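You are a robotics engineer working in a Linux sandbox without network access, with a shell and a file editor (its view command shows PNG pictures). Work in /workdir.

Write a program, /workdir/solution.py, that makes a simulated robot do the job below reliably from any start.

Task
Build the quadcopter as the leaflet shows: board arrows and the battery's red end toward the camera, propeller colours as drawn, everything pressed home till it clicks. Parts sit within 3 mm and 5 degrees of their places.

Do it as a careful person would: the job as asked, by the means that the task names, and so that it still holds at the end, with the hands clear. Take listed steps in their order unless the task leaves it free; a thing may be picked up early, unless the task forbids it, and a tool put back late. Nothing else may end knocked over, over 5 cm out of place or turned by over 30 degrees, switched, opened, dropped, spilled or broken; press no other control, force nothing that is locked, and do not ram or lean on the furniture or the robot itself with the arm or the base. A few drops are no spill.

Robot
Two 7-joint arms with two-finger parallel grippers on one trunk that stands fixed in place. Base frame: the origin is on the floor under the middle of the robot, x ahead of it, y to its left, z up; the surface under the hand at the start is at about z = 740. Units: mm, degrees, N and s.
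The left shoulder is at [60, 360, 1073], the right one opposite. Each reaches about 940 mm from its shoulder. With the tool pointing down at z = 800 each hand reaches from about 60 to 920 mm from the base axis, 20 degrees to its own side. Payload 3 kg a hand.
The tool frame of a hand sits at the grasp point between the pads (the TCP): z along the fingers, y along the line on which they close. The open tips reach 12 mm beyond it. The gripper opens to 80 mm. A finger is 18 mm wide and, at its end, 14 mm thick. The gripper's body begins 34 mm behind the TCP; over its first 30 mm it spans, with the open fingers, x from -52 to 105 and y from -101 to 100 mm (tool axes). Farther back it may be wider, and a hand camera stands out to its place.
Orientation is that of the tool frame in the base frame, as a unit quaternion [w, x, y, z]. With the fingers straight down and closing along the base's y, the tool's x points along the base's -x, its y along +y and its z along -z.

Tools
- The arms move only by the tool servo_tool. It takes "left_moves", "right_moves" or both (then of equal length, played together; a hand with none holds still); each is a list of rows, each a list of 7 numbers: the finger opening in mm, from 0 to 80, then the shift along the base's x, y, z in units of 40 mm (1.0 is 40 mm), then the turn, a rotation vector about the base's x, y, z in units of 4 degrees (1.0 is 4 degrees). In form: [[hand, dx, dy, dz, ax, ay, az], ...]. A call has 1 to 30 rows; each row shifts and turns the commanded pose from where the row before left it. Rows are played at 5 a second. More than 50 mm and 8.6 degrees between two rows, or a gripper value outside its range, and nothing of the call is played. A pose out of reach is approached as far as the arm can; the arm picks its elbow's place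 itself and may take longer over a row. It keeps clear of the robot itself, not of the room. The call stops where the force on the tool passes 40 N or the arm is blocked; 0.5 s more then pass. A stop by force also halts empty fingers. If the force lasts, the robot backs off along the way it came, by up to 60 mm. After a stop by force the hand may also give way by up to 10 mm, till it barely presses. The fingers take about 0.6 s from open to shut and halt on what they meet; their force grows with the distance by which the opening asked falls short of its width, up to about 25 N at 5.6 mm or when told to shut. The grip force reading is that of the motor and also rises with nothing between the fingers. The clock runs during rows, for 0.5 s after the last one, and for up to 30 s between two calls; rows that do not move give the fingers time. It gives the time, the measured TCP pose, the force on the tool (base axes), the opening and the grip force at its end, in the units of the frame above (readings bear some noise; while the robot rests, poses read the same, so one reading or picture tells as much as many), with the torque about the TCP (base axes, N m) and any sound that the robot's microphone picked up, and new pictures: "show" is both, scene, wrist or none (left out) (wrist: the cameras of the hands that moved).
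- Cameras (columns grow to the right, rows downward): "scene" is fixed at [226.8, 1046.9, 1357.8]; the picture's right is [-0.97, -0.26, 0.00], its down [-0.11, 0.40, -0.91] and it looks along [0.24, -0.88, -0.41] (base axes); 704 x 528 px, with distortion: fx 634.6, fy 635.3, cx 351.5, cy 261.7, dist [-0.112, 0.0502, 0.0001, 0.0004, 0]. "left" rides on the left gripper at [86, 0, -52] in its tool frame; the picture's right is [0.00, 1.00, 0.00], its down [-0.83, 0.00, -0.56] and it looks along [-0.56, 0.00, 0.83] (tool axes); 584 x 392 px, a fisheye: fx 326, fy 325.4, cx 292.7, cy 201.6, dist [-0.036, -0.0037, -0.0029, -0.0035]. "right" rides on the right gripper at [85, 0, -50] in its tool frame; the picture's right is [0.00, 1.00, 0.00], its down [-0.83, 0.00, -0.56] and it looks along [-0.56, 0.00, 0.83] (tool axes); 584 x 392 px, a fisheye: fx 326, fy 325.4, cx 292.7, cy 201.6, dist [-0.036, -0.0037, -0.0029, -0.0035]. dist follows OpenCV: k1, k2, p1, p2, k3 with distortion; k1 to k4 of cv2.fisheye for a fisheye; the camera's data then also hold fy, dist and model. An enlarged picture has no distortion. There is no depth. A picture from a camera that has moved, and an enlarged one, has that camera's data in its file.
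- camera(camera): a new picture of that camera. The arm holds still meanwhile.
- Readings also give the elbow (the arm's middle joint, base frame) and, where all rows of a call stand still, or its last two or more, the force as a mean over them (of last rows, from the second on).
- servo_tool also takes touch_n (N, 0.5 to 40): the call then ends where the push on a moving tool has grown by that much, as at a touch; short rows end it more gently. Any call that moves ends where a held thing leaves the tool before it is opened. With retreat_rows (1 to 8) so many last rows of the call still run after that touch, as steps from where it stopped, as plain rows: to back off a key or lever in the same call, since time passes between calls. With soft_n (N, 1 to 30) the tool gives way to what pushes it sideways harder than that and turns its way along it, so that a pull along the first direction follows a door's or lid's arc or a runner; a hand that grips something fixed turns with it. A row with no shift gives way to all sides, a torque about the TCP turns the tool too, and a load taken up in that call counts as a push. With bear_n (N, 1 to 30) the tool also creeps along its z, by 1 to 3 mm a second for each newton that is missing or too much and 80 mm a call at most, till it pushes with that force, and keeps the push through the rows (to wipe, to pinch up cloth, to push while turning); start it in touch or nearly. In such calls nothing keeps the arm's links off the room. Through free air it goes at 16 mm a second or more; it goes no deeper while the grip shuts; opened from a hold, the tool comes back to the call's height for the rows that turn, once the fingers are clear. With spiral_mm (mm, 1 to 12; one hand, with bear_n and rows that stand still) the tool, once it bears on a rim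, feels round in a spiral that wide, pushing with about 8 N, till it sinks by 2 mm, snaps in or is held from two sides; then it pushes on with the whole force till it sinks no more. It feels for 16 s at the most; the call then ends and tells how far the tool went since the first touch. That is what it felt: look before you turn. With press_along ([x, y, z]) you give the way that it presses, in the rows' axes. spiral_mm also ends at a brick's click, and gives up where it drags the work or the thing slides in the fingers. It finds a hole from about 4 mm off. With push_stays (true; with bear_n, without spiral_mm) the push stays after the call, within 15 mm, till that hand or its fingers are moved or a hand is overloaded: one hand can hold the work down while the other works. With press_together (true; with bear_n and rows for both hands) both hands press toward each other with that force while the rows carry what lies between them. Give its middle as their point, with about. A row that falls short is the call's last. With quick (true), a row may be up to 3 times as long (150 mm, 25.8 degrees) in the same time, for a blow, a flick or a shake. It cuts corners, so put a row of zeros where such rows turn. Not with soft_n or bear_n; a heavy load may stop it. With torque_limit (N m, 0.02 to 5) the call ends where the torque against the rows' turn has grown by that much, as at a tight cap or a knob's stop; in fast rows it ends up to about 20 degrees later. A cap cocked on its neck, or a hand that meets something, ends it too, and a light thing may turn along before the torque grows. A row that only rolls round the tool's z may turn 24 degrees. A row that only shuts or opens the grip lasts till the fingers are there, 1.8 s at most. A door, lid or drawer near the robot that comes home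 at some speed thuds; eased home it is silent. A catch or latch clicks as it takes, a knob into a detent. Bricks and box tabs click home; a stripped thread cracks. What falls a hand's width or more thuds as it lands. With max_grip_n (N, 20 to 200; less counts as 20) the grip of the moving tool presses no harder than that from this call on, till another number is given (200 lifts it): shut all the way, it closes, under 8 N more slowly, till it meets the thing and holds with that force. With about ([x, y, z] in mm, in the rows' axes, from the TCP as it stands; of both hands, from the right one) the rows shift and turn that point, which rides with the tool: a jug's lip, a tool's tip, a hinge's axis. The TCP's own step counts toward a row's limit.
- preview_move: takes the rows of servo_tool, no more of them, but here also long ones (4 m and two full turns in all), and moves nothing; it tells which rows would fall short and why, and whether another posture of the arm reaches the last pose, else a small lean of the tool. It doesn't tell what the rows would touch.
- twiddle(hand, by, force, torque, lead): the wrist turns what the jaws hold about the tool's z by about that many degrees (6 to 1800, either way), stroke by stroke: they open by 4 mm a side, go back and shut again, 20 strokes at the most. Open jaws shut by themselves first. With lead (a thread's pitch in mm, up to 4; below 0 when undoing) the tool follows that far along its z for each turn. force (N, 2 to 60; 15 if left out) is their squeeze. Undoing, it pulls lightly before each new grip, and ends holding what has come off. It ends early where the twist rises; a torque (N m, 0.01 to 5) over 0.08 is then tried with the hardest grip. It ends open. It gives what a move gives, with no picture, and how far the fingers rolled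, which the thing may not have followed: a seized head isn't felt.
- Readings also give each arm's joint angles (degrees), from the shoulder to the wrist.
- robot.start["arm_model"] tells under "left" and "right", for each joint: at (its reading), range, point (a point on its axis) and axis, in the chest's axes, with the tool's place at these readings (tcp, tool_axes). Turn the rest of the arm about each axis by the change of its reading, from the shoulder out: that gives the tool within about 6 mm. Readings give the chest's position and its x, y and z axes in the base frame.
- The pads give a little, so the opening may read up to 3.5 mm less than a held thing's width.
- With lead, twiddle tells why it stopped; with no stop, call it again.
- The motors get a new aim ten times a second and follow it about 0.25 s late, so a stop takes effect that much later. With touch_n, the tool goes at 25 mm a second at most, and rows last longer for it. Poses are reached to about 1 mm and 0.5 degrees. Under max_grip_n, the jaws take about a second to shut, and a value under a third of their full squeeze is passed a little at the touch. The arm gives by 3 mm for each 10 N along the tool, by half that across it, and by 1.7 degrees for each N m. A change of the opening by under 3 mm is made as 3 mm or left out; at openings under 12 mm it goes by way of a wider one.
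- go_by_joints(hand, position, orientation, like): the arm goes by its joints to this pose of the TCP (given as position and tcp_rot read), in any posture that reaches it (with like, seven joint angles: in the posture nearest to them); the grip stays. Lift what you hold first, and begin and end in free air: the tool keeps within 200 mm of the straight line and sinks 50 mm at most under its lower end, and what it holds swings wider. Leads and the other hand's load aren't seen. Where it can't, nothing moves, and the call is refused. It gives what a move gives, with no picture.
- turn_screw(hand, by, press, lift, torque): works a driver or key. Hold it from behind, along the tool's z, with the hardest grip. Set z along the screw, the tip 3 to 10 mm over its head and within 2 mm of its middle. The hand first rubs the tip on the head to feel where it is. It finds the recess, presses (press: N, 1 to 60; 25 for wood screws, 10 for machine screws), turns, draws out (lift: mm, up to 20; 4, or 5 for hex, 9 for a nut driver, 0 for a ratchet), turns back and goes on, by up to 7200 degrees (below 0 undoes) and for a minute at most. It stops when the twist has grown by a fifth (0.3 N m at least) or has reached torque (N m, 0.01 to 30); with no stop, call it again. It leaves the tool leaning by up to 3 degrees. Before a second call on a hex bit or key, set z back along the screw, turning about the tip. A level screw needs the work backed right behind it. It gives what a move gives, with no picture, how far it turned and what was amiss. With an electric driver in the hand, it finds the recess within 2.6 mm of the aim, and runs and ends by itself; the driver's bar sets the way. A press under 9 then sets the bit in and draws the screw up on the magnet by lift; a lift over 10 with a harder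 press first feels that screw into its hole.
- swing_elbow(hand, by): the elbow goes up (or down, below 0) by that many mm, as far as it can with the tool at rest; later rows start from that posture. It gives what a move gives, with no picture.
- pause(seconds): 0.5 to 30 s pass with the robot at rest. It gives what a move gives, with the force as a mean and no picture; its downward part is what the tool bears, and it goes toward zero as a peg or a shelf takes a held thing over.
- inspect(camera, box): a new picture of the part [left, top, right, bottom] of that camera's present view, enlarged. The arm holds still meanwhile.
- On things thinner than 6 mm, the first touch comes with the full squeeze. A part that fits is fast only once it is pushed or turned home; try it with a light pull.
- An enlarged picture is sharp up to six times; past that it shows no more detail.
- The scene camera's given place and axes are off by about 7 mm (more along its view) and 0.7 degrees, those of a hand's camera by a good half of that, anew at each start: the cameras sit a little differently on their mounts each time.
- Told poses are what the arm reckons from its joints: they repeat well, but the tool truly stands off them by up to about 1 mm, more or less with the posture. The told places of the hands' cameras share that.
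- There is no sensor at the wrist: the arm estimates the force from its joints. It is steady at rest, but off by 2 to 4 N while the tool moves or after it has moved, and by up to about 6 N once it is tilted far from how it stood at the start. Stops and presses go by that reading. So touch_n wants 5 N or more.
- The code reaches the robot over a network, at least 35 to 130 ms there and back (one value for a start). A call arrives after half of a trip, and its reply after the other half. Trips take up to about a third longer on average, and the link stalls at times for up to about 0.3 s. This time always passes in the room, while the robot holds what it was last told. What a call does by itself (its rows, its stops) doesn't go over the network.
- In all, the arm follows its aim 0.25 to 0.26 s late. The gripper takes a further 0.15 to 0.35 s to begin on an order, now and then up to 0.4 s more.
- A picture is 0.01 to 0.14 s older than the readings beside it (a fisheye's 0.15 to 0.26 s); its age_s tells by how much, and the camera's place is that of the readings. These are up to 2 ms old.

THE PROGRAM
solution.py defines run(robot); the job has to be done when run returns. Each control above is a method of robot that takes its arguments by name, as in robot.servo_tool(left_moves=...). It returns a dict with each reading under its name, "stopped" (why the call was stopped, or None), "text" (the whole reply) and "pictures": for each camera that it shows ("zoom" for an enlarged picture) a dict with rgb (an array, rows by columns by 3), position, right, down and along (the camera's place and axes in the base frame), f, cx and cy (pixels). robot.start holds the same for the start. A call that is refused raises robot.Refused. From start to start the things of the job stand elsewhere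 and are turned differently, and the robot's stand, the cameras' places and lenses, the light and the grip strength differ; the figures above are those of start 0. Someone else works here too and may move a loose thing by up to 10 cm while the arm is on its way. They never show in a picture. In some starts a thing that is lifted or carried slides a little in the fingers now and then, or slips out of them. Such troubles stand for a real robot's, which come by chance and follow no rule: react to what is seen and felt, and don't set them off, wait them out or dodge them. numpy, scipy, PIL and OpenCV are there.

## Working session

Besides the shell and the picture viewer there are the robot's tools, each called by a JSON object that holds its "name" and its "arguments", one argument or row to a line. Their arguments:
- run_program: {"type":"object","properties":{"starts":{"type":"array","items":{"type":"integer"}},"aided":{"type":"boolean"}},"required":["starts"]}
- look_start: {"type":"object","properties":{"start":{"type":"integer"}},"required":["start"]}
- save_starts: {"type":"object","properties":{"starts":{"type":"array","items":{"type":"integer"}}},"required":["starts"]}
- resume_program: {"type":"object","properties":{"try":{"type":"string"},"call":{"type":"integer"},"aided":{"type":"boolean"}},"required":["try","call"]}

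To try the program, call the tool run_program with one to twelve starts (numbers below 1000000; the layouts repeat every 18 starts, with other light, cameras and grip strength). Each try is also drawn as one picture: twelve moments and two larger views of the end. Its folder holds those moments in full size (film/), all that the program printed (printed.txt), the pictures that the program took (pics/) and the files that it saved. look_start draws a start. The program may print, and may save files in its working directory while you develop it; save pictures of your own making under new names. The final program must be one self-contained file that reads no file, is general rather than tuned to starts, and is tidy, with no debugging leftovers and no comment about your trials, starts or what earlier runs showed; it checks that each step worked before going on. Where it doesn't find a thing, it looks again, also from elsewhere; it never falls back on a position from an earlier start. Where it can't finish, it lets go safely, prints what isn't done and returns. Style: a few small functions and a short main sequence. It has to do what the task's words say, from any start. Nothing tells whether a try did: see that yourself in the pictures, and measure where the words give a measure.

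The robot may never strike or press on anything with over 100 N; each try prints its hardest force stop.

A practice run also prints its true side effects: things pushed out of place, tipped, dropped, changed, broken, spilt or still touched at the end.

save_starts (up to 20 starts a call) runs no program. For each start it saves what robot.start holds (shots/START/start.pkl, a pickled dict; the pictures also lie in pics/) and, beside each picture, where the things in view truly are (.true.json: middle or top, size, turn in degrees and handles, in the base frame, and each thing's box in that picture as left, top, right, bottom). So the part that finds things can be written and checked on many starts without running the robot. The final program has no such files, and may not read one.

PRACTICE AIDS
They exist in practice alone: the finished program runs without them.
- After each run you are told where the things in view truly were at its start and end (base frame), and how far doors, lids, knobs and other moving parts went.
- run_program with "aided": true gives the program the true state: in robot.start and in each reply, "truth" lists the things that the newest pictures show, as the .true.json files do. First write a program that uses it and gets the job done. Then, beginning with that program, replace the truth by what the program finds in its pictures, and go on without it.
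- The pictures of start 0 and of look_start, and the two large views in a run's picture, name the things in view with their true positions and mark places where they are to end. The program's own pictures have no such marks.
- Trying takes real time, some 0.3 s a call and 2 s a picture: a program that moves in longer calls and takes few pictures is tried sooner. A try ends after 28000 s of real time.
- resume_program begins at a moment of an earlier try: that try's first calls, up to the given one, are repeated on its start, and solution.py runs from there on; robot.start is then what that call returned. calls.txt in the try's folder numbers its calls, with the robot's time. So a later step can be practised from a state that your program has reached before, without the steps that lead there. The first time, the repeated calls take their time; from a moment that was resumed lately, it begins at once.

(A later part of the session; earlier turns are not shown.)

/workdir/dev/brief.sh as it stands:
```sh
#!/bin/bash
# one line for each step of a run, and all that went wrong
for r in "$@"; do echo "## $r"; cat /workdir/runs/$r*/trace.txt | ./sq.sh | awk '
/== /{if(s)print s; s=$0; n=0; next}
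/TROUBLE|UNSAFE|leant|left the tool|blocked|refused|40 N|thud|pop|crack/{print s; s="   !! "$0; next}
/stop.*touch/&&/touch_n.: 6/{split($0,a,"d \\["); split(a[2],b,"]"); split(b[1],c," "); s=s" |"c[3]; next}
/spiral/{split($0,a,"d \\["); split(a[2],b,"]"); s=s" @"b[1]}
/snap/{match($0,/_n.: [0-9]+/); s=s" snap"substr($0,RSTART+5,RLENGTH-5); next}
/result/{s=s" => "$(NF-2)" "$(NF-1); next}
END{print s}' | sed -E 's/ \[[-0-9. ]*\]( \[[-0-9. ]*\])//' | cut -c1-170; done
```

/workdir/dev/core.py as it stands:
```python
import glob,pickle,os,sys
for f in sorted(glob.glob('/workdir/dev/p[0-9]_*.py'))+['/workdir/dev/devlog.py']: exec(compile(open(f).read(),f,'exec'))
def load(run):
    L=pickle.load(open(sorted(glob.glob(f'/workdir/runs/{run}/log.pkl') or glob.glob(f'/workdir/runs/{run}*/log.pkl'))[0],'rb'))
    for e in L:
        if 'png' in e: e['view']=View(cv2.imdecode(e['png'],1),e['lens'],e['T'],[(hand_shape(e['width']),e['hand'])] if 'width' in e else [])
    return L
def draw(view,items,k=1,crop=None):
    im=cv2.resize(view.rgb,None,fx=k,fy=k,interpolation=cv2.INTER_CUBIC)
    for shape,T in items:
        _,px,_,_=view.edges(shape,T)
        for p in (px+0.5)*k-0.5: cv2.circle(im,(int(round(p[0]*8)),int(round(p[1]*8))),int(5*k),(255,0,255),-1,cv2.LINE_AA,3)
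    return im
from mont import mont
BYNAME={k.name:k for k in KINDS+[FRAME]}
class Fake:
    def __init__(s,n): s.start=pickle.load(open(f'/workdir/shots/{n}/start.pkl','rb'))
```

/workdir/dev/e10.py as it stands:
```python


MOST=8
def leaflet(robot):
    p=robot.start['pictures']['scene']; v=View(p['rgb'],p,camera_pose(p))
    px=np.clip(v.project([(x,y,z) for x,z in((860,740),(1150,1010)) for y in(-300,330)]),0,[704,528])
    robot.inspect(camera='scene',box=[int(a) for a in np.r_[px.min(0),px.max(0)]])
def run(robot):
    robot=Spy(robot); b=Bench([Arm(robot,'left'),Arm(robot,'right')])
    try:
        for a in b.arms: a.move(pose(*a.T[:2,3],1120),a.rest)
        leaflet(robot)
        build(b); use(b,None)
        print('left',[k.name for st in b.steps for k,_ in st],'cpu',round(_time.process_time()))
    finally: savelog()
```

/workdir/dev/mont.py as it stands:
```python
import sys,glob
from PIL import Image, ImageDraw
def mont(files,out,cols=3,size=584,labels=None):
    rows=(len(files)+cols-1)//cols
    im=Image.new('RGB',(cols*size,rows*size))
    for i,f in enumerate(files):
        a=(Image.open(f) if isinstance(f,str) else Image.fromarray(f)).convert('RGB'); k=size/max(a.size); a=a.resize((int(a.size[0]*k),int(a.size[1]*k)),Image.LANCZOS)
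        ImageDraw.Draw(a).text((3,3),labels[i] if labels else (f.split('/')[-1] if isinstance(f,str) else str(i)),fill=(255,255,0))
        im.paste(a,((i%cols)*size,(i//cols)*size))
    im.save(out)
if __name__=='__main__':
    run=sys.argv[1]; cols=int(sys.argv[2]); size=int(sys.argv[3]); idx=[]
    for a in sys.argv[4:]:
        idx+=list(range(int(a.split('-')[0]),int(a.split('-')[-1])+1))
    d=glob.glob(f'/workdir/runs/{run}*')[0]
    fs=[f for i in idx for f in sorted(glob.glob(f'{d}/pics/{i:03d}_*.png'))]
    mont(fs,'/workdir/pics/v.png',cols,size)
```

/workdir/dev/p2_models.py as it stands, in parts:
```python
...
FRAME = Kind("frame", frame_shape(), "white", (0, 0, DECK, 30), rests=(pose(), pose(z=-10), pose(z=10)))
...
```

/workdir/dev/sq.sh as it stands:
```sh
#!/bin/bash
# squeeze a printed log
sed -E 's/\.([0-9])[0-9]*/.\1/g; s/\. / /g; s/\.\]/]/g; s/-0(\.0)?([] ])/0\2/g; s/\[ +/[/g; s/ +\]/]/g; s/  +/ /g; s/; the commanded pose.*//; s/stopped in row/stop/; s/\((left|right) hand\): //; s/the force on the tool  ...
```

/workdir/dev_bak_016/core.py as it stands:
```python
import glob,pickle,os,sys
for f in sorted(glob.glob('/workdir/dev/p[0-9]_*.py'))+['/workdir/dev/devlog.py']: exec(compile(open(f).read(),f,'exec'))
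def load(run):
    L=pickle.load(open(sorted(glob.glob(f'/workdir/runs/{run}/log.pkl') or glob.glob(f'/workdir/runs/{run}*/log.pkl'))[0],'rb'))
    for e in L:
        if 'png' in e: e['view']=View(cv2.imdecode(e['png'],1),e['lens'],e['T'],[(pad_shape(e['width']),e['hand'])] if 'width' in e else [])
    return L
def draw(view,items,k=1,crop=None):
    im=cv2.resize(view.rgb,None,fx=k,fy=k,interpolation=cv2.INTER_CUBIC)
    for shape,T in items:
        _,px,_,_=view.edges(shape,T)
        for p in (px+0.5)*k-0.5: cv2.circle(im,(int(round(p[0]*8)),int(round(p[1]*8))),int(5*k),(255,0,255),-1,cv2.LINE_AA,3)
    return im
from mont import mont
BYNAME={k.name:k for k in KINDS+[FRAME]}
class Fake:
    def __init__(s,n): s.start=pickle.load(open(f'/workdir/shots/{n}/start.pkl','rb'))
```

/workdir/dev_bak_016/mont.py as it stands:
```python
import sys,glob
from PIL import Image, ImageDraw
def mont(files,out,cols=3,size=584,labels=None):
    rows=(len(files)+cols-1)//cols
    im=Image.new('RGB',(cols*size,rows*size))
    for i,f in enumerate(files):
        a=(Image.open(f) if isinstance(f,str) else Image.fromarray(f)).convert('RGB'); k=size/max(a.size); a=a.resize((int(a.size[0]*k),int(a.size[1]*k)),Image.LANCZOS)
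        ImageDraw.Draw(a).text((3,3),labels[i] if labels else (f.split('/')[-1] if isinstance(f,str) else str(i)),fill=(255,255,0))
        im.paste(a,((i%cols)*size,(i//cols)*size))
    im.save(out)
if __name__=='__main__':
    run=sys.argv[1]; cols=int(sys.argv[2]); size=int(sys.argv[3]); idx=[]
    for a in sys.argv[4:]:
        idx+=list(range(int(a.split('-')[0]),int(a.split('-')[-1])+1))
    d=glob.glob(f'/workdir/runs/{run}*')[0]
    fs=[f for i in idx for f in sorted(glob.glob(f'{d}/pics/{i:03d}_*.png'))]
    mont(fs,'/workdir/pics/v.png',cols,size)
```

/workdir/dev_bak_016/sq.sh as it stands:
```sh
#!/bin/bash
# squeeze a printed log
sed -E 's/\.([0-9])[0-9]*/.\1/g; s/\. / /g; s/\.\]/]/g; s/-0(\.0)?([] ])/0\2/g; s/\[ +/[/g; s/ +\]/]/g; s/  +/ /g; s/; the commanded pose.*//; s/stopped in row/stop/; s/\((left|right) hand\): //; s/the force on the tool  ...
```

{"name": "run_program", "arguments": {
  "starts": [3,10,14,12]
}}

```text
start 3: the program ran to its end; ended at 910 s after 556 calls; force stops 0; side effects: none; picture: runs/020_start3/film.png
truly, at the start (base frame, mm): quadcopter frame middle [631.0, -81.0, 760.0], turned -5.0 degrees; green motor board middle [402.0, -476.0, 745.0], turned 125.0 degrees; purple flight board middle [442.0, -256.0, 745.0], turned 72.0 degrees; black camera middle [463.0, -338.0, 751.0], turned -132.0 degrees; yellow flight battery middle [461.0, 91.0, 750.0], turned 78.0 degrees; red canopy middle [445.0, -93.0, 755.0], turned -77.0 degrees; white aerial middle [407.0, 288.0, 747.0], turned 76.0 degrees; quadcopter motor middle [353.0, -80.0, 754.0], turned 70.0 degrees; quadcopter motor middle [460.0, -20.0, 754.0], turned 28.0 degrees; quadcopter motor middle [481.0, -170.0, 754.0], turned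 -160.0 degrees; quadcopter motor middle [685.0, 61.0, 754.0], turned 112.0 degrees; orange propeller middle [583.0, -278.0, 768.0], turned -84.0 degrees; orange propeller middle [576.0, 229.0, 768.0], turned -132.0 degrees; blue propeller middle [638.0, -276.0, 768.0], turned -85.0 degrees; blue propeller middle [620.0, 196.0, 768.0], turned -129.0 degrees; long peg board middle [620.0, 196.0, 755.0], turned -127.0 degrees
truly, at the end (base frame, mm): quadcopter frame middle [638.0, -83.0, 760.0], turned -4.0 degrees; purple flight board middle [671.0, -85.0, 771.0], turned -3.0 degrees; black camera middle [723.0, -88.0, 767.0], turned -3.0 degrees; yellow flight battery middle [602.0, -80.0, 767.0], turned -3.0 degrees; red canopy middle [671.0, -85.0, 772.0], turned -4.0 degrees; white aerial middle [551.0, -77.0, 793.0], turned 78.0 degrees; quadcopter motor middle [721.0, -6.0, 771.0], turned 147.0 degrees; quadcopter motor middle [562.0, -160.0, 771.0], turned 24.0 degrees; quadcopter motor middle [572.0, 4.0, 771.0], turned -142.0 degrees; quadcopter motor middle [711.0, -169.0, 771.0], turned 128.0 degrees; orange propeller middle [721.0, -6.0, 781.0], turned 179.0 degrees; orange propeller middle [562.0, -160.0, 781.0], turned 177.0 degrees; blue propeller middle [711.0, -169.0, 781.0], turned 177.0 degrees; blue propeller middle [572.0, 4.0, 781.0], turned -7.0 degrees; blue receiver box middle [499.0, 371.0, 748.0], turned 8.0 degrees; brown mailer right inner wall middle [449.0, 481.0, 741.0], turned to -0.0 degrees (shut 90.0, open 0.0)
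truly, parts that move: brown mailer right inner wall turns from 90 (shut) to 0 (open) degrees: -0 at the start, -0 to -0 on the way, -0 at the end
Trouble: the hand was stopped on its way
Trouble: the green board has moved
left [] cpu 136

start 10: the program ran to its end; ended at 962 s after 552 calls; force stops 0; side effects: none; picture: runs/020_start10/film.png
truly, at the start (base frame, mm): quadcopter frame middle [526.0, 41.0, 760.0], turned 77.0 degrees; green motor board middle [648.0, -153.0, 745.0], turned -7.0 degrees; purple flight board middle [571.0, -304.0, 745.0], turned -31.0 degrees; black camera middle [358.0, -303.0, 751.0], turned -40.0 degrees; yellow flight battery middle [431.0, 278.0, 750.0], turned -70.0 degrees; red canopy middle [670.0, -260.0, 755.0], turned -26.0 degrees; white aerial middle [713.0, 121.0, 747.0], turned 98.0 degrees; quadcopter motor middle [371.0, -185.0, 754.0], turned -120.0 degrees; quadcopter motor middle [351.0, -83.0, 754.0], turned 69.0 degrees; quadcopter motor middle [420.0, -259.0, 754.0], turned 27.0 degrees; quadcopter motor middle [361.0, 21.0, 754.0], turned -74.0 degrees; orange propeller middle [503.0, -200.0, 768.0], turned -83.0 degrees; orange propeller middle [536.0, 265.0, 768.0], turned -102.0 degrees; blue propeller middle [558.0, -198.0, 768.0], turned -84.0 degrees; blue propeller middle [591.0, 259.0, 768.0], turned -99.0 degrees; long peg board middle [591.0, 259.0, 755.0], turned -97.0 degrees
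truly, at the end (base frame, mm): quadcopter frame middle [534.0, 35.0, 760.0], turned 75.0 degrees; black camera middle [556.0, 118.0, 767.0], turned 74.0 degrees; yellow flight battery middle [525.0, 1.0, 767.0], turned 75.0 degrees; red canopy middle [542.0, 68.0, 772.0], turned 75.0 degrees; white aerial middle [511.0, -49.0, 793.0], turned 50.0 degrees; quadcopter motor middle [633.0, 91.0, 771.0], turned -85.0 degrees; quadcopter motor middle [436.0, -13.0, 771.0], turned 84.0 degrees; quadcopter motor middle [595.0, -55.0, 771.0], turned 40.0 degrees; quadcopter motor middle [474.0, 132.0, 771.0], turned -58.0 degrees; orange propeller middle [595.0, -55.0, 781.0], turned -103.0 degrees; orange propeller middle [474.0, 132.0, 781.0], turned -105.0 degrees; blue propeller middle [633.0, 91.0, 781.0], turned -105.0 degrees; blue propeller middle [436.0, -13.0, 781.0], turned -104.0 degrees; blue receiver box middle [499.0, 471.0, 748.0], turned 8.0 degrees; long peg board middle [591.0, 259.0, 755.0], turned -97.0 degrees; short peg board middle [527.0, -199.0, 755.0], turned -87.0 degrees
Trouble: the blue propeller sits askew in the fingers
left [] cpu 130

start 14: the program ran to its end; ended at 797 s after 443 calls; force stops 0; side effects: none; picture: runs/020_start14/film.png
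truly, at the start (base frame, mm): quadcopter frame middle [633.0, -55.0, 760.0], turned 171.0 degrees; green motor board middle [515.0, -237.0, 745.0], turned 29.0 degrees; purple flight board middle [563.0, -524.0, 745.0], turned 0.0 degrees; black camera middle [554.0, -301.0, 751.0], turned -165.0 degrees; yellow flight battery middle [807.0, -127.0, 750.0], turned 148.0 degrees; red canopy middle [569.0, -383.0, 755.0], turned 165.0 degrees; white aerial middle [865.0, 185.0, 754.0], turned 37.0 degrees; quadcopter motor middle [587.0, -229.0, 754.0], turned 135.0 degrees; quadcopter motor middle [600.0, 217.0, 754.0], turned -42.0 degrees; quadcopter motor middle [643.0, -244.0, 754.0], turned 2.0 degrees; quadcopter motor middle [801.0, 52.0, 754.0], turned 165.0 degrees; orange propeller middle [709.0, -317.0, 768.0], turned -94.0 degrees; orange propeller middle [724.0, 236.0, 768.0], turned -109.0 degrees; blue propeller middle [764.0, -324.0, 768.0], turned -95.0 degrees; blue propeller middle [777.0, 223.0, 768.0], turned -106.0 degrees; long peg board middle [777.0, 223.0, 755.0], turned -104.0 degrees
truly, at the end (base frame, mm): quadcopter frame middle [628.0, -61.0, 760.0], turned 168.0 degrees; black camera middle [544.0, -44.0, 767.0], turned 167.0 degrees; yellow flight battery middle [663.0, -68.0, 767.0], turned 169.0 degrees; red canopy middle [595.0, -54.0, 772.0], turned 169.0 degrees; white aerial middle [865.0, 185.0, 754.0], turned 37.0 degrees; quadcopter motor middle [714.0, 5.0, 771.0], turned 143.0 degrees; quadcopter motor middle [534.0, -126.0, 771.0], turned -71.0 degrees; quadcopter motor middle [681.0, -155.0, 771.0], turned 10.0 degrees; quadcopter motor middle [567.0, 35.0, 771.0], turned 114.0 degrees; orange propeller middle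 [709.0, -317.0, 768.0], turned -94.0 degrees; orange propeller middle [725.0, 236.0, 768.0], turned -109.0 degrees; blue propeller middle [764.0, -324.0, 768.0], turned -95.0 degrees; blue propeller middle [778.0, 222.0, 768.0], turned -106.0 degrees; brown mailer right front ear middle [521.0, 551.0, 741.0], turned to -0.0 degrees (shut 90.0, open 0.0); brown mailer right inner wall middle [599.0, 481.0, 741.0], turned to -0.0 degrees (shut 90.0, open 0.0); blue receiver box middle [649.0, 371.0, 748.0], turned 8.0 degrees
truly, parts that move: brown mailer right front ear turns from 90 (shut) to 0 (open) degrees: -0 at the start, -0 to -0 on the way, -0 at the end; brown mailer right inner wall turns from 90 (shut) to 0 (open) degrees: -0 at the start, -0 to -0 on the way, -0 at the end
Trouble: something is in the way of the fingers
Trouble: something is in the way of the fingers
Trouble: something is in the way of the fingers
Trouble: something is in the way of the fingers
Trouble: something is in the way of the fingers
Trouble: something is in the way of the fingers
Trouble: something is in the way of the fingers
Trouble: something is in the way of the fingers
Trouble: something is in the way of the fingers
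left ['aerial', 'orange propeller', 'blue propeller', 'orange propeller', 'blue propeller'] cpu 98

start 12: the program ran to its end; ended at 941 s after 584 calls; force stops 0; side effects: none; picture: runs/020_start12/film.png
truly, at the start (base frame, mm): quadcopter frame middle [619.0, 44.0, 760.0], turned -90.0 degrees; green motor board middle [787.0, 47.0, 745.0], turned -38.0 degrees; purple flight board middle [435.0, -254.0, 745.0], turned -71.0 degrees; black camera middle [475.0, -93.0, 751.0], turned 33.0 degrees; yellow flight battery middle [634.0, 193.0, 750.0], turned 5.0 degrees; red canopy middle [711.0, -299.0, 755.0], turned 109.0 degrees; white aerial middle [763.0, 46.0, 752.0], turned 107.0 degrees; quadcopter motor middle [489.0, -332.0, 754.0], turned 0.0 degrees; quadcopter motor middle [798.0, 158.0, 754.0], turned 87.0 degrees; quadcopter motor middle [484.0, 68.0, 754.0], turned 118.0 degrees; quadcopter motor middle [556.0, 213.0, 754.0], turned -121.0 degrees; orange propeller middle [546.0, -166.0, 768.0], turned -95.0 degrees; orange propeller middle [660.0, 311.0, 768.0], turned -99.0 degrees; blue propeller middle [600.0, -175.0, 768.0], turned -96.0 degrees; blue propeller middle [715.0, 307.0, 768.0], turned -96.0 degrees; blue receiver box middle [599.0, 471.0, 748.0], turned 8.0 degrees
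truly, at the end (base frame, mm): quadcopter frame middle [629.0, 43.0, 760.0], turned -90.0 degrees; purple flight board middle [629.0, 9.0, 771.0], turned -90.0 degrees; black camera middle [629.0, -43.0, 767.0], turned -91.0 degrees; yellow flight battery middle [629.0, 78.0, 767.0], turned -90.0 degrees; red canopy middle [629.0, 9.0, 772.0], turned 90.0 degrees; white aerial middle [630.0, 130.0, 793.0], turned -115.0 degrees; quadcopter motor middle [547.0, -36.0, 771.0], turned 30.0 degrees; quadcopter motor middle [712.0, 113.0, 771.0], turned 17.0 degrees; quadcopter motor middle [711.0, -37.0, 771.0], turned 106.0 degrees; quadcopter motor middle [548.0, 114.0, 771.0], turned -133.0 degrees; orange propeller middle [711.0, -37.0, 781.0], turned -90.0 degrees; orange propeller middle [548.0, 114.0, 781.0], turned -91.0 degrees; blue propeller middle [547.0, -36.0, 781.0], turned -91.0 degrees; blue propeller middle [712.0, 113.0, 781.0], turned -91.0 degrees; blue receiver box middle [599.0, 471.0, 748.0], turned 8.0 degrees
Trouble: the aerial has moved
left [] cpu 140
```

```bash
cd /workdir/dev; ./brief.sh 020_start3 020_start10 020_start14 020_start12
```

```text
## 020_start3
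[64 85s] == green board 32 right
   !! [72 101s] r {} d F [-0.9 0.6 -1] w 0.0 ['stop 9 the held thing left the tool
   !! [72 101s] TROUBLE the hand was stopped on its way [451.4 -402.8]
[77 106s] == green board 26 right
   !! [79 110s] TROUBLE the green board has moved [438.8 -419.5]
[84 115s] == green board 27 right |0.6 => False 0.6
[119 167s] == purple board 16 left |1.3 |2.5 snap15 => True 0.4
[152 217s] == camera 13 right |1.9 |1.8 snap15 => True 0.5
[184 264s] == battery 4 right snap23 => True 0.4
[218 308s] == canopy 16 left |2.1 snap23 => True 0.3
[251 359s] == motor 0 left |4.0 @0.3 -2.3 0.3 snap23 => True 0.3
[283 420s] == motor 1 left snap15 => True 0.3
[311 457s] == motor 2 right |3.7 @3.8 0.0 0.7 |2.1 snap15 => True 0.4
[343 523s] == motor 6 left |1.9 snap23 => True 0.2
[377 576s] == aerial 114 left |8.6 @0.3 -2.7 1.2 snap15 => True 0.8
[417 652s] == blue propeller 16 right snap23 => True 0.8
[447 704s] == orange propeller 17 right |7 @1.0 -3.3 1.1 snap15 => True 0.5
[484 774s] == blue propeller 25 left |6.0 @2.9 -0.8 0.8 |1.4 snap15 => True 0.9
[518 848s] == orange propeller 27 left |7.5 @-0.4 -0.1 1.3 snap23 => True 0.8
## 020_start10
[57 83s] == green board 15 right => False 0.3
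[93 135s] == purple board 24 right |1.3 |2.0 snap23 => True 0.4
[128 185s] == camera 6 left |4.6 @-2.3 -2.9 1.1 snap15 => True 0.5
[166 259s] == battery 20 left |5.4 @-0.5 -2.0 0.4 |1.6 snap15 => True 0.5
[199 323s] == canopy 16 right snap23 => True 0.4
[232 379s] == motor 0 left |3.4 @3.4 -0.9 0.7 snap23 => True 0.3
[265 451s] == motor 1 left |1.0 |1.8 snap23 => True 0.4
[296 498s] == motor 4 left |1.1 |1.8 snap15 => True 0.3
[326 541s] == motor 9 left |3.7 @3.3 -0.5 0.6 |2.9 snap15 => True 0.3
[357 602s] == relay aerial 138 left |
[371 630s] == aerial 114 left |8.3 @0.0 0.6 1.5 snap15 => True 0.4
[402 681s] == blue propeller 14 right |0.8 snap23 => True 0.4
[434 737s] == orange propeller 21 right snap23 => True 0.7
[463 784s] == orange propeller 21 right |6.7 @2.4 -2.9 1.5 |1.2 snap23 => True 0.6
[497 853s] == blue propeller 39 left
   !! [509 879s] TROUBLE the blue propeller sits askew in the fingers [435.9 -14.2] |
[518 899s] == blue propeller 24 right |1.7 snap15 => True 0.8
## 020_start14
[57 88s] == green board 17 left => False 0.3
[91 142s] == purple board 23 right |14.4 @-0.2 1.0 1.3 |2.1 snap23 => True 0.7
[129 200s] == camera 13 right |5.0 @0.9 -2.9 2.5 |1.4 snap23 => True 0.3
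[163 262s] == battery 15 right |5.8 @-1.8 -4.1 1.1 snap23 => True 0.4
[196 322s] == canopy 26 right |1.5 snap23 => True 0.4
[227 370s] == motor 0 left |5.1 @2.1 0 0.2 snap15 => True 0.2
[261 438s] == motor 0 right |4.0 @-1.2 2.0 0.6 snap23 => True 0.3
[294 504s] == motor 0 right |0.7 |1.4 snap23 => True 0.4
[323 544s] == motor 11 left |5.2 @-1.7 -2.7 0.3 |1.5 snap15 => True 0.5
[355 610s] == aerial 107 left
   !! [360 623s] TROUBLE something is in the way of the fingers [837.5 187.1]
[365 630s] == aerial 106 left
   !! [370 643s] TROUBLE something is in the way of the fingers [837.4 187.1]
[375 650s] == aerial 106 left
   !! [381 665s] TROUBLE something is in the way of the fingers [837.4 187.1]
[386 672s] == aerial 106 left
   !! [391 686s] TROUBLE something is in the way of the fingers [837.5 187.2]
[396 693s] == aerial 106 left
   !! [400 705s] TROUBLE something is in the way of the fingers [837.4 187.0]
[405 712s] == aerial 106 left
   !! [411 727s] TROUBLE something is in the way of the fingers [837.3 187.2]
[416 734s] == aerial 106 left
   !! [422 748s] TROUBLE something is in the way of the fingers [837.5 187.2]
[427 756s] == aerial 106 left
   !! [433 771s] TROUBLE something is in the way of the fingers [837.6 187.4]
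[438 778s] == aerial 106 left
   !! [442 790s] TROUBLE something is in the way of the fingers [837.6 187.0]
## 020_start12
[61 88s] == relay green board 47 left |
[74 118s] == green board 14 right
[81 132s] == green board 13 right => False 0.5
[115 177s] == purple board 14 left |1.4 snap23 => True 0.3
[148 229s] == camera 5 left |3.7 @2.0 1.7 0.7 snap23 => True 0.3
[182 292s] == battery 3 left |6.0 @4.1 -1.9 1.4 |1.8 snap23 => True 0.4
[224 363s] == canopy 15 right snap23 => True 0.3
[261 421s] == motor 0 right snap15 => True 0.3
[293 464s] == motor 1 right |0.7 snap15 => True 0.3
[321 503s] == motor 3 left |1.0 |1.1 snap23 => True 0.3
[353 554s] == motor 9 right |0.4 |1.9 snap15 => True 0.4
[388 606s] == relay aerial 194 left
   !! [391 620s] TROUBLE the aerial has moved [796.2 44.5]
[397 627s] == relay aerial 161 left |
[411 654s] == aerial 114 left |1.2 snap23 => True 0.5
[446 709s] == blue propeller 12 left |8.4 @-0.5 0.2 1.2 |0.7 snap23 => True 1.1
[477 758s] == orange propeller 12 left |8.3 @-1.2 0.6 1.7 snap23 => True 1.0
[513 811s] == blue propeller 22 left |8.5 @-1.1 0.6 1.9 |1.5 snap23 => True 0.9
[550 869s] == orange propeller 22 left |6.9 @2.8 -0.9 1.5 snap15 => True 0.7
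```

```bash
cd /workdir/dev; grep -h spiral ../runs/020_*/trace.txt | sed -E 's/.*first touch: //; s/; the comm.*//; s/stopped in row 3 \((left|right) hand\)//' | cut -c1-150 | head -14; ./sq.sh < ../runs/020_start14/trace.txt | awk -F'[][ ]+' '$2>=355 && $2<=365' | cut -c1-150;  ./sq.sh < ../runs/020_start12/trace.txt | awk -F'[][ ]+' '$2>=388 && $2<=400' | cut -c1-150; ./sq.sh < ../runs/020_start10/trace.txt | awk -F'[][ ]+' '$2>=497 && $2<=516' | cut -c1-150; ./sq.sh < ../runs/020_start3/trace.txt | awk -F'[][ ]+' '$2>=72 && $2<=86' | cut -c1-150
cat > multi.py <<'E'
from core import *
ims=[];lab=[]
for spec in sys.argv[3:]:
    run,ns=spec.split(':'); ns=[int(n) for n in ns.split(',')]
    for e in load(run):
        if e.get('n') in ns and 'view' in e:
            t=e['tag'].split(' ',1); shape=BYNAME[t[1]].shape if len(t)>1 and t[1] in BYNAME else FRAME.shape
            ims.append(draw(e['view'],[(shape,e['fit'])] if e.get('fit') is not None else [])); lab.append(f"{run} {e['n']} {e['tag']} {e['support']:.2f}")
mont(ims,'/workdir/pics/v.png',int(sys.argv[1]),int(sys.argv[2]),lab)
E
python3 multi.py 3 480 020_start14:357,358,368 020_start12:391 020_start10:509 020_start3:79
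```

```text
[-2.4, -2.1, -3.3]']
[-0.2, -1.2, -4.3]']
[3.0, -0.1, 0.0]']
[3.2, -0.2, -0.1]']
[-0.4, 0.5, -6.9]', ': it sank and bears again, or is held from two sides
[1.5, -3.1, 0.0]']
[1.9, 2.3, 0.0]']
[3.3, -1.0, -4.6]']
[-1.0, 0.6, -7.0]', ': it sank and bears again, or is held from two sides
[-1.0, 0.9, -6.8]', ': it sank and bears again, or is held from two sides
[-1.5, 0.2, -6.8]', ': it sank and bears again, or is held from two sides
[2.3, -1.6, 0.0]']
[-0.2, 0.6, -13.0]', ': it sank and bears again, or is held from two sides
[0.9, -3.3, -0.1]']
[355 610s] seat motor 0.9 [0.4 0 0.1 -0.3 0.0 -0.2]
[355 610s] result motor clicked True 0.5 0
[355 610s] == aerial 107 left [836.2 187.7 767.0 177.7 27 0] [711.2 -73.7 821.7 -71.5 -43.9 -0.2]
[357 617s] piece aerial 0.7 [0.1 0.7 -1.5 -0.5 0.1 0.1]
[360 623s] l {'touch_n': 9} d F [-1 -1.1 1.9] w 28.5 ["stop 7 touch
[360 623s] TROUBLE something is in the way of the fingers [837.5 187.1]
[364 630s] spot blue propeller 0.8 [776.7 222.9 764.2 73.8 0.0 0]
[365 630s] spot aerial 0.7 [896.4 184.9 743.4 178.8 70.7 1.2]
[365 630s] == aerial 106 left [837.5 187.5 767.5 177.6 27 0] [711.2 -73.8 821.6 -71.4 -43.6 -0.1]
[388 606s] seat motor 0.9 [0.0 0.3 0.0 0 0 0.0]
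[388 606s] result motor clicked True 0.4 0
[388 606s] == relay aerial 194 left [735.5 46.2 753.9 178.3 0 0] [500.7 46.5 755.6 31.7 84.4 -176.6]
[391 620s] piece aerial 0.0 
[391 620s] TROUBLE the aerial has moved [796.2 44.5]
[394 627s] frame 0.8 [0.7 0.0 -0.3 0.2 0.0 0]
[395 627s] seat aerial 0.3 [0 0.1 2.1 0 0.5 0]
[397 627s] spot aerial 0.8 [776.2 122.2 744.4 -123.7 85.3 2.3]
[397 627s] == relay aerial 161 left [755.6 94.0 752.7 -36.1 0 0] [501.9 14.1 744.6 -153.7 85.3 2.3]
[399 633s] piece aerial 0.8 [0.6 -0.4 -0.3 -0.1 0.1 -0.2]
[497 853s] seat orange propeller 0.9 [-0.1 0.3 0.4 2.1 -0.1 0.1]
[497 853s] result orange propeller clicked True 0.6 0
[497 853s] == blue propeller 39 left [591.1 258.8 779.0 -89.9 -12 0] [435.8 -12.3 791.8 -95.9 -12.0 -0.1]
[500 864s] piece blue propeller 0.8 [-0.4 0.3 0.1 -0.2 0.0 0.0]
[507 875s] took 13.9 15.0
[509 879s] load blue propeller 0.4 [-4.3 0.1 -1.6 -0.3 0.5 -0.5]
[509 879s] TROUBLE the blue propeller sits askew in the fingers [435.9 -14.2]
[512 887s] load blue propeller 0.4 [-0.8 0.4 -0.1 0.2 -0.2 -1.2]
[513 890s] l {'touch_n': 6} d F [0 0.4 0.4] w 13.9 ["stop 10 touch
[72 101s] r {} d F [-0.9 0.6 -1] w 0.0 ['stop 9 the held thing left the tool
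[72 101s] TROUBLE the hand was stopped on its way [451.4 -402.8]
[76 106s] spot green board 0.9 [438.8 -419.5 739.9 158.8 0.0 0.0]
[77 106s] spot camera 0.9 [467.0 -334.6 739.9 -131.7 0 0]
[77 106s] == green board 26 right [439.4 -419.7 756.9 -21.1 12 0] [664.3 -85.0 773.0 175.2 12.0 0.0]
[79 110s] piece green board 0.0 
[79 110s] TROUBLE the green board has moved [438.8 -419.5]
[83 115s] spot green board 0.9 [489.8 -392.1 740.0 158.8 0.0 0.0]
[84 115s] spot camera 0.9 [466.9 -334.9 739.9 -131.6 0 0]
[84 115s] == green board 27 right [490.4 -392.4 757.0 -21.1 12 0] [664.3 -85.0 773.0 175.2 12.0 0.0]
[86 120s] piece green board 0.9 [0.2 0.0 -0.4 0.0 0 0]
```

View /workdir/pics/v.png

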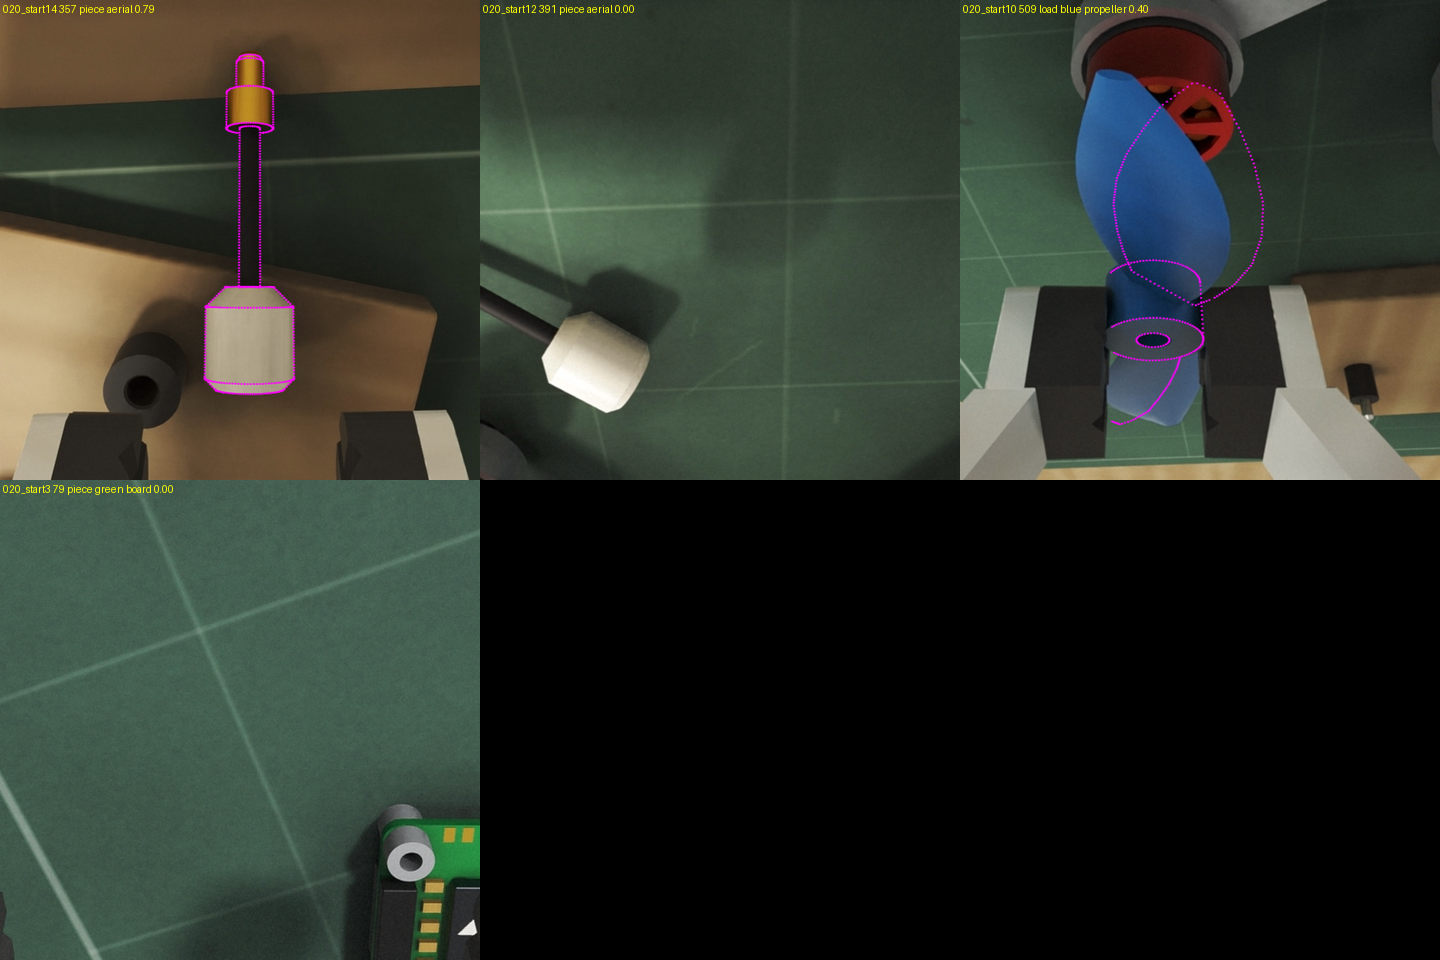

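```bash
cd /workdir/dev; wc -l p[0-9]_*.py devlog.py e10.py; cat p0_head.py p1_geometry.py p2_models.py
```

```text
   25 p0_head.py
  127 p1_geometry.py
  116 p2_models.py
  252 p3_vision.py
  210 p4_arm.py
  114 p5_room.py
  143 p6_plan.py
  393 p7_skills.py
   59 devlog.py
   15 e10.py
 1454 total
"""Builds the quadcopter of the leaflet with two arms.

Every part has a small 3D model whose edges are fitted to the pictures of the hand cameras: on the table
before the grasp, in the fingers over its place, and on the frame afterwards.  Lengths are in mm, angles in
degrees, and poses are 4 x 4 matrices in the base frame unless a name says otherwise.
"""
import itertools
from contextlib import suppress
from dataclasses import dataclass
from functools import reduce

import cv2
import numpy as np
from scipy.optimize import least_squares
from scipy.spatial import ConvexHull
from scipy.spatial.transform import Rotation


class Astray(Exception):
    """A thing is not where it was thought to be, or a step did not work; near tells where to look."""

    def __init__(self, message, near):
        super().__init__(message)
        self.near = np.array(near[:2])


# ---------------------------------------------------------------- poses and shapes

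def pose(x=0.0, y=0.0, z=0.0, yaw=0.0, pitch=0.0, roll=0.0):
    T = np.eye(4)
    T[:3, :3] = Rotation.from_euler("ZYX", [yaw, pitch, roll], degrees=True).as_matrix()
    T[:3, 3] = x, y, z
    return T


def shift(vector):
    T = np.eye(4)
    T[:3, 3] = vector
    return T


def twist(step):
    """The pose of a shift (mm) and a rotation vector (radians)."""
    T = np.eye(4)
    T[:3, :3], T[:3, 3] = cv2.Rodrigues(np.array(step[3:6], float))[0], step[:3]
    return T


def untwist(T):
    return np.r_[T[:3, 3], Rotation.from_matrix(T[:3, :3]).as_rotvec()]


inv = np.linalg.inv


def apply(T, points):
    return np.asarray(points, float) @ T[:3, :3].T + T[:3, 3]


def unit(v):
    return v / (np.linalg.norm(v, axis=-1, keepdims=True) + 1e-12)


def heading(vector):
    return np.degrees(np.arctan2(vector[1], vector[0]))


def angle(a, b):
    return np.degrees(np.arccos(np.clip(np.sum(unit(a) * unit(b), -1), -1, 1)))


def ring(radius, z, x=0.0, y=0.0, corners=32):
    a = np.linspace(0, 2 * np.pi, corners, endpoint=False)
    return np.c_[x + radius * np.cos(a), y + radius * np.sin(a), np.full(corners, z)]


def outline(length, width, z, x=0.0, y=0.0, corner=0.0):
    """A level rectangle, its corners rounded."""
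    points = []
    for quarter, (sx, sy) in enumerate([(1, 1), (-1, 1), (-1, -1), (1, -1)]):
        for a in (quarter + np.linspace(0, 1, 5 if corner else 1)) * np.pi / 2:
            points.append([x + sx * (length / 2 - corner) + corner * np.cos(a),
                           y + sy * (width / 2 - corner) + corner * np.sin(a), z])
    return np.array(points)


def mirrored(half, z):
    """A level polygon from its half on the +y side."""
    return np.array([(x, y, z) for x, y in half] + [(x, -y, z) for x, y in half[::-1] if y])


def prism(base, top):
    return np.r_[base, base * [1, 1, 0] + [0, 0, top]]


def lathe(profile, x=0.0, y=0.0, corners=32):
    return np.vstack([ring(radius, z, x, y, corners) for radius, z in profile])


def pillow(length, width, height, fillet):
    """A box with rounded edges that stands on z = 0."""
    arc = [(fillet * np.sin(a), fillet * (1 - np.cos(a))) for a in np.radians([1, 22, 45, 68, 90])]
    return np.vstack([outline(length - 2 * (fillet - r), width - 2 * (fillet - r), z, corner=r)
                      for r, rise in arc for z in (rise, height - rise)])


class Shape:
    """Convex solids and lines drawn on their upper faces, as points along the edges that a camera may see."""

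    def __init__(self, solids, lines=(), step=1.0):
        self.solids, self.lines, self.hulls, edges = solids, list(lines), [], []
        for corners in solids:
            hull = ConvexHull(corners)
            self.hulls.append(np.unique(hull.equations.round(4), axis=0))
            face, k = np.nonzero(hull.neighbors > np.arange(len(hull.simplices))[:, None])
            ends = corners[hull.simplices[face[:, None], (k[:, None] + [1, 2]) % 3]]
            normals = np.stack([hull.equations[face, :3], hull.equations[hull.neighbors[face, k], :3]], 1)
            edges.append(np.concatenate([ends, normals], 1)[angle(normals[:, 0], normals[:, 1]) > 1])
        for line in lines:
            up = np.tile([0.0, 0.0, 1.0], (len(line), 1))
            edges.append(np.stack([line, np.roll(line, 1, 0), up, up], 1))
        a, b, n1, n2 = np.concatenate(edges).transpose(1, 0, 2)
        length = np.linalg.norm(b - a, axis=1)
        count = np.ceil(length / step).astype(int)
        edge = np.repeat(np.arange(len(a)), count)
        share = np.concatenate([(np.arange(n) + 0.5) / n for n in count])
        self.points = a[edge] + (b - a)[edge] * share[:, None]
        self.tangents, self.n1, self.n2 = unit(b - a)[edge], n1[edge], n2[edge]
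        self.weights = (length / np.maximum(count, 1))[edge]
        bend = angle(self.n1, self.n2)
        self.crease = (bend > 27) | (bend < 0.5)
        self.corners = np.vstack([*solids, *lines])
        self.middle = (self.corners.min(0) + self.corners.max(0)) / 2
        self.radius = np.linalg.norm(self.corners - self.middle, axis=1).max()

    def hides(self, points, eye):
        """Which of the points lie behind a solid as seen from the eye (all in the shape's own frame)."""
        rays = unit(eye - points)
        hidden = np.zeros(len(points), bool)
        for planes in self.hulls:
            slope = rays @ planes[:, :3].T + 1e-9
            reach = -(points @ planes[:, :3].T + planes[:, 3] + 0.05) / slope
            enter = np.where(slope < 0, reach, 0).max(1)
            hidden |= np.maximum(enter, 0) < np.where(slope > 0, reach, np.inf).min(1)
        return hidden

    def visible(self, eye):
        rays = unit(eye - self.points)
        a, b = np.sum(rays * self.n1, 1), np.sum(rays * self.n2, 1)
        found = np.nonzero((a * b < 0) | (self.crease & (a > 0) & (b > 0)))[0]
        return found[~self.hides(self.points[found], eye)]


# ---------------------------------------------------------------- the kit (x forward, z up from the underside)

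TABLE = 740.0
DECK = 16.0
CUPS = [(75, 82), (75, -82), (-75, -82), (-75, 82)]
CORNERS = list(itertools.product((-15.25, 15.25), repeat=2))


def frame_shape():
    solids = [prism(mirrored([(88, 13), (60, 27), (-6, 27), (-80, 18), (-100, 8)], 10), DECK),
              prism(outline(75.9, 31.9, DECK, -39.5, corner=1.5), 22),
              prism(outline(21.7, 24.7, DECK, 76, corner=1.5), 21), prism(ring(7, DECK, -91), 26)]
    lines = [outline(72.3, 28.3, 22, -39.5), outline(18.15, 21.15, 21, 76), ring(4.2, 26, -91)]
    for x, y in CUPS:
        strut = apply(pose(x, y, yaw=np.degrees(np.arctan2(y, x))), prism(outline(59, 13.1, 10, -45.5), DECK))
        solids += [prism(ring(17.1, 10, x, y), 22), strut]
        lines.append(ring(15, 22, x, y))
    solids += [lathe([(1.5, DECK), (1.5, 39.5), (0.5, 41)], 30 + x, y, 16) for x, y in CORNERS]
    for side in (1, -1):
        solids += [prism(outline(27.7, 1.7, DECK, 30, side * 21.6), 18.6),
                   prism(outline(2.8, 27.7, DECK, 30 + side * 24.05), 18.6)]
    return Shape(solids, lines, 2.0)


def board_shape():
    solids = [prism(outline(38, 38, 4.15, corner=3.7), 5.8), prism(outline(18, 15, 5.8), 8.3)]
    solids += [prism(outline(18, 5.8, 1, y=y), 8.8) for y in (16.1, -16.1)]
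    solids += [prism(ring(3.7, 0, x, y, 24), 10) for x, y in CORNERS]
    arrow = mirrored([(8.6, 0), (-0.1, 6.45), (-0.1, 2.1), (-8.1, 2.1)], 8.3)
    return Shape(solids, [ring(1.7, 10, x, y, 16) for x, y in CORNERS] + [arrow], 0.8)


def camera_shape():
    lens = apply(pose(z=13.8, pitch=90), lathe([(5.4, 7.8), (6.5, 12.2), (6.5, 19.3)]))
    return Shape([pillow(15.7, 18.85, 22.1, 1.15), lens], [], 0.6)


def battery_shape():
    return Shape([pillow(70, 26.1, 21, 1.9)], [np.array([[23.7, -11, 21], [23.7, 11, 21]])], 0.8)


def canopy_shape():
    shell = np.r_[prism(outline(57, 51, 0, corner=4.1), 26), outline(51, 45, 31, corner=5)]
    return Shape([shell], [outline(2.75, 25.75, 31, 6 * k, corner=1.35) for k in range(-3, 4)], 0.8)


def motor_shape():
    shaft = lathe([(2.5, 19.8), (2.5, 27.5), (1.5, 29)], corners=16)
    return Shape([prism(ring(14, 0), 7.05), prism(ring(13.88, 7.05), 19.83), shaft], [], 0.6)


def aerial_shape():
    return Shape([lathe([(2.4, 0), (3, 1), (3, 8)]), prism(ring(5.1, 8), 16.1), prism(ring(2.2, 16.1), 50),
                  lathe([(5, 50), (9.05, 54), (9.05, 68.1), (7, 70.2)])], [], 0.6)


def propeller_shape(hand):
    radii = [8, 12, 17, 23, 29, 35, 41, 46, 50.7]
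    upper = [radii, [4.7, 6.5, 8.05, 8.9, 8.5, 7, 4.35, 1.4, -2], [7, 7.7, 8.15, 8.25, 7.8, 7.1, 6.35, 5.75, 5]]
    lower = [radii, [-4.5, -6.3, -7.95, -9.25, -9.65, -9.3, -8.25, -7.1, -4.5], [2.4, 1.8, 1.3, 1.1, 1.4, 2.1, 2.95, 3.65, 4.1]]
    blade = np.r_[np.transpose(upper), np.transpose(lower)[::-1]] * [1, hand, 1]
    return Shape([prism(ring(7.53, 0), 9)], [ring(2.5, 9, corners=16), blade, blade * [-1, -1, 1]], 0.7)


def hand_shape(opening):
    solids = [prism(outline(40, 200, 34), 100)]
    for side in (1, -1):
        pad, joint, slide = side * (opening / 2 + np.array([7, 12, 13]))
        solids += [prism(outline(18, 14, -12, y=pad), 6),
                   np.r_[outline(19, 8, 6, y=joint), prism(outline(22, 27, 23, y=slide), 36)]]
    return Shape(solids, step=50)


@dataclass(eq=False)
class Kind:
    """A kind of part: how it is told, held and put in."""
    name: str
    shape: Shape
    colour: str
    patch: tuple                            # middle and size of what has that colour
    holds: list = ()                        # point, line of closing, width, least height of the finger tips
    spare: list = ()                        # more holds, good only for moving it on the table
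    entry: float = 0                        # how far over its seat it first meets something
    top: float = 0                          # where it is pressed home
    turns: tuple = (0,)                     # the yaws that look alike
    rests: tuple = (pose(), pose(z=12))     # how it may lie on the table or a peg board, the usual way first
    light: tuple = ()                       # points that are lighter than those opposite


def across(yaws, width, tip, x=0):
    return [((x, 0, 0), pose(yaw=yaw)[:3, 1], width, tip) for yaw in yaws]


ROUND = range(0, 360, 20)
FRAME = Kind("frame", frame_shape(), "white", (0, 0, DECK, 30), rests=(pose(), pose(z=-10), pose(z=10)))
GREEN, PURPLE = (Kind(colour + " board", board_shape(), colour, (0, 0, 6, 11), across([0], 38, tip), across([90], 38, 1.2),
                      entry, 8.8, light=((1.3, 3.4, 8.3), (1.3, -3.4, 8.3)))
                 for colour, tip, entry in (("green", 3.4, 25), ("purple", 1.5, 15)))
CAMERA = Kind("camera", camera_shape(), "black", (3, 0, 15, 7), across([0], 19, 6.8), across([90], 27, 3, 5.5), 5, 22)
BATTERY = Kind("battery", battery_shape(), "yellow", (-6, 0, 18, 13), across([0], 26, 7.8), across([90], 70, 3), 6, 21,
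               light=((-30, 8, 21), (-30, -8, 21)))
CANOPY = Kind("canopy", canopy_shape(), "red", (0, 0, 22, 20), across([0], 51, 7.8), across([90], 57, 5), 25, 31, (0, 180))
MOTOR = Kind("motor", motor_shape(), "red", (0, 0, 15, 9), across(range(0, 180, 20), 28, 7.8), [], 6, 20, ROUND)
AERIAL = Kind("aerial", aerial_shape(), "white", (0, 0, 61, 6), [((0, 0, 61), (0, 1, 0), 18, 1.5)],
              [((0, 0, 35), (0, 0, 1), 70, 1), ((0, 0, 40), (0, 1, 0), 4.4, 1)], 8, 70, ROUND,
              (pose(z=4.4, pitch=85.3), pose(z=16, pitch=96), pose(z=2.5, pitch=71), pose(z=16.4, pitch=85.3)))
ORANGE, BLUE = (Kind(colour + " propeller", propeller_shape(hand), colour, (0, 0, 5, 20), across([0, -9, 9], 15, 1.4), [],
                     9, 9, (0, 180), (pose(z=24), pose(), pose(z=12))) for colour, hand in (("orange", 1), ("blue", -1)))
KINDS = [BATTERY, CANOPY, MOTOR, GREEN, PURPLE, ORANGE, BLUE, AERIAL, CAMERA]

# The leaflet: each step lists (kind, seat on the frame).
STEPS = [[(GREEN, pose(30, 0, DECK))], [(PURPLE, pose(30, 0, DECK + 10))], [(CAMERA, pose(76, 0, DECK))],
         [(BATTERY, pose(-39.5, 0, DECK))], [(CANOPY, pose(30, 0, DECK))],
         [(MOTOR, pose(x, y, DECK)) for x, y in CUPS], [(AERIAL, pose(-91, 0, 18))],
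         [(kind, pose(x, y, DECK + 20.6)) for kind, (x, y) in zip([ORANGE, BLUE] * 2, CUPS)]]
```

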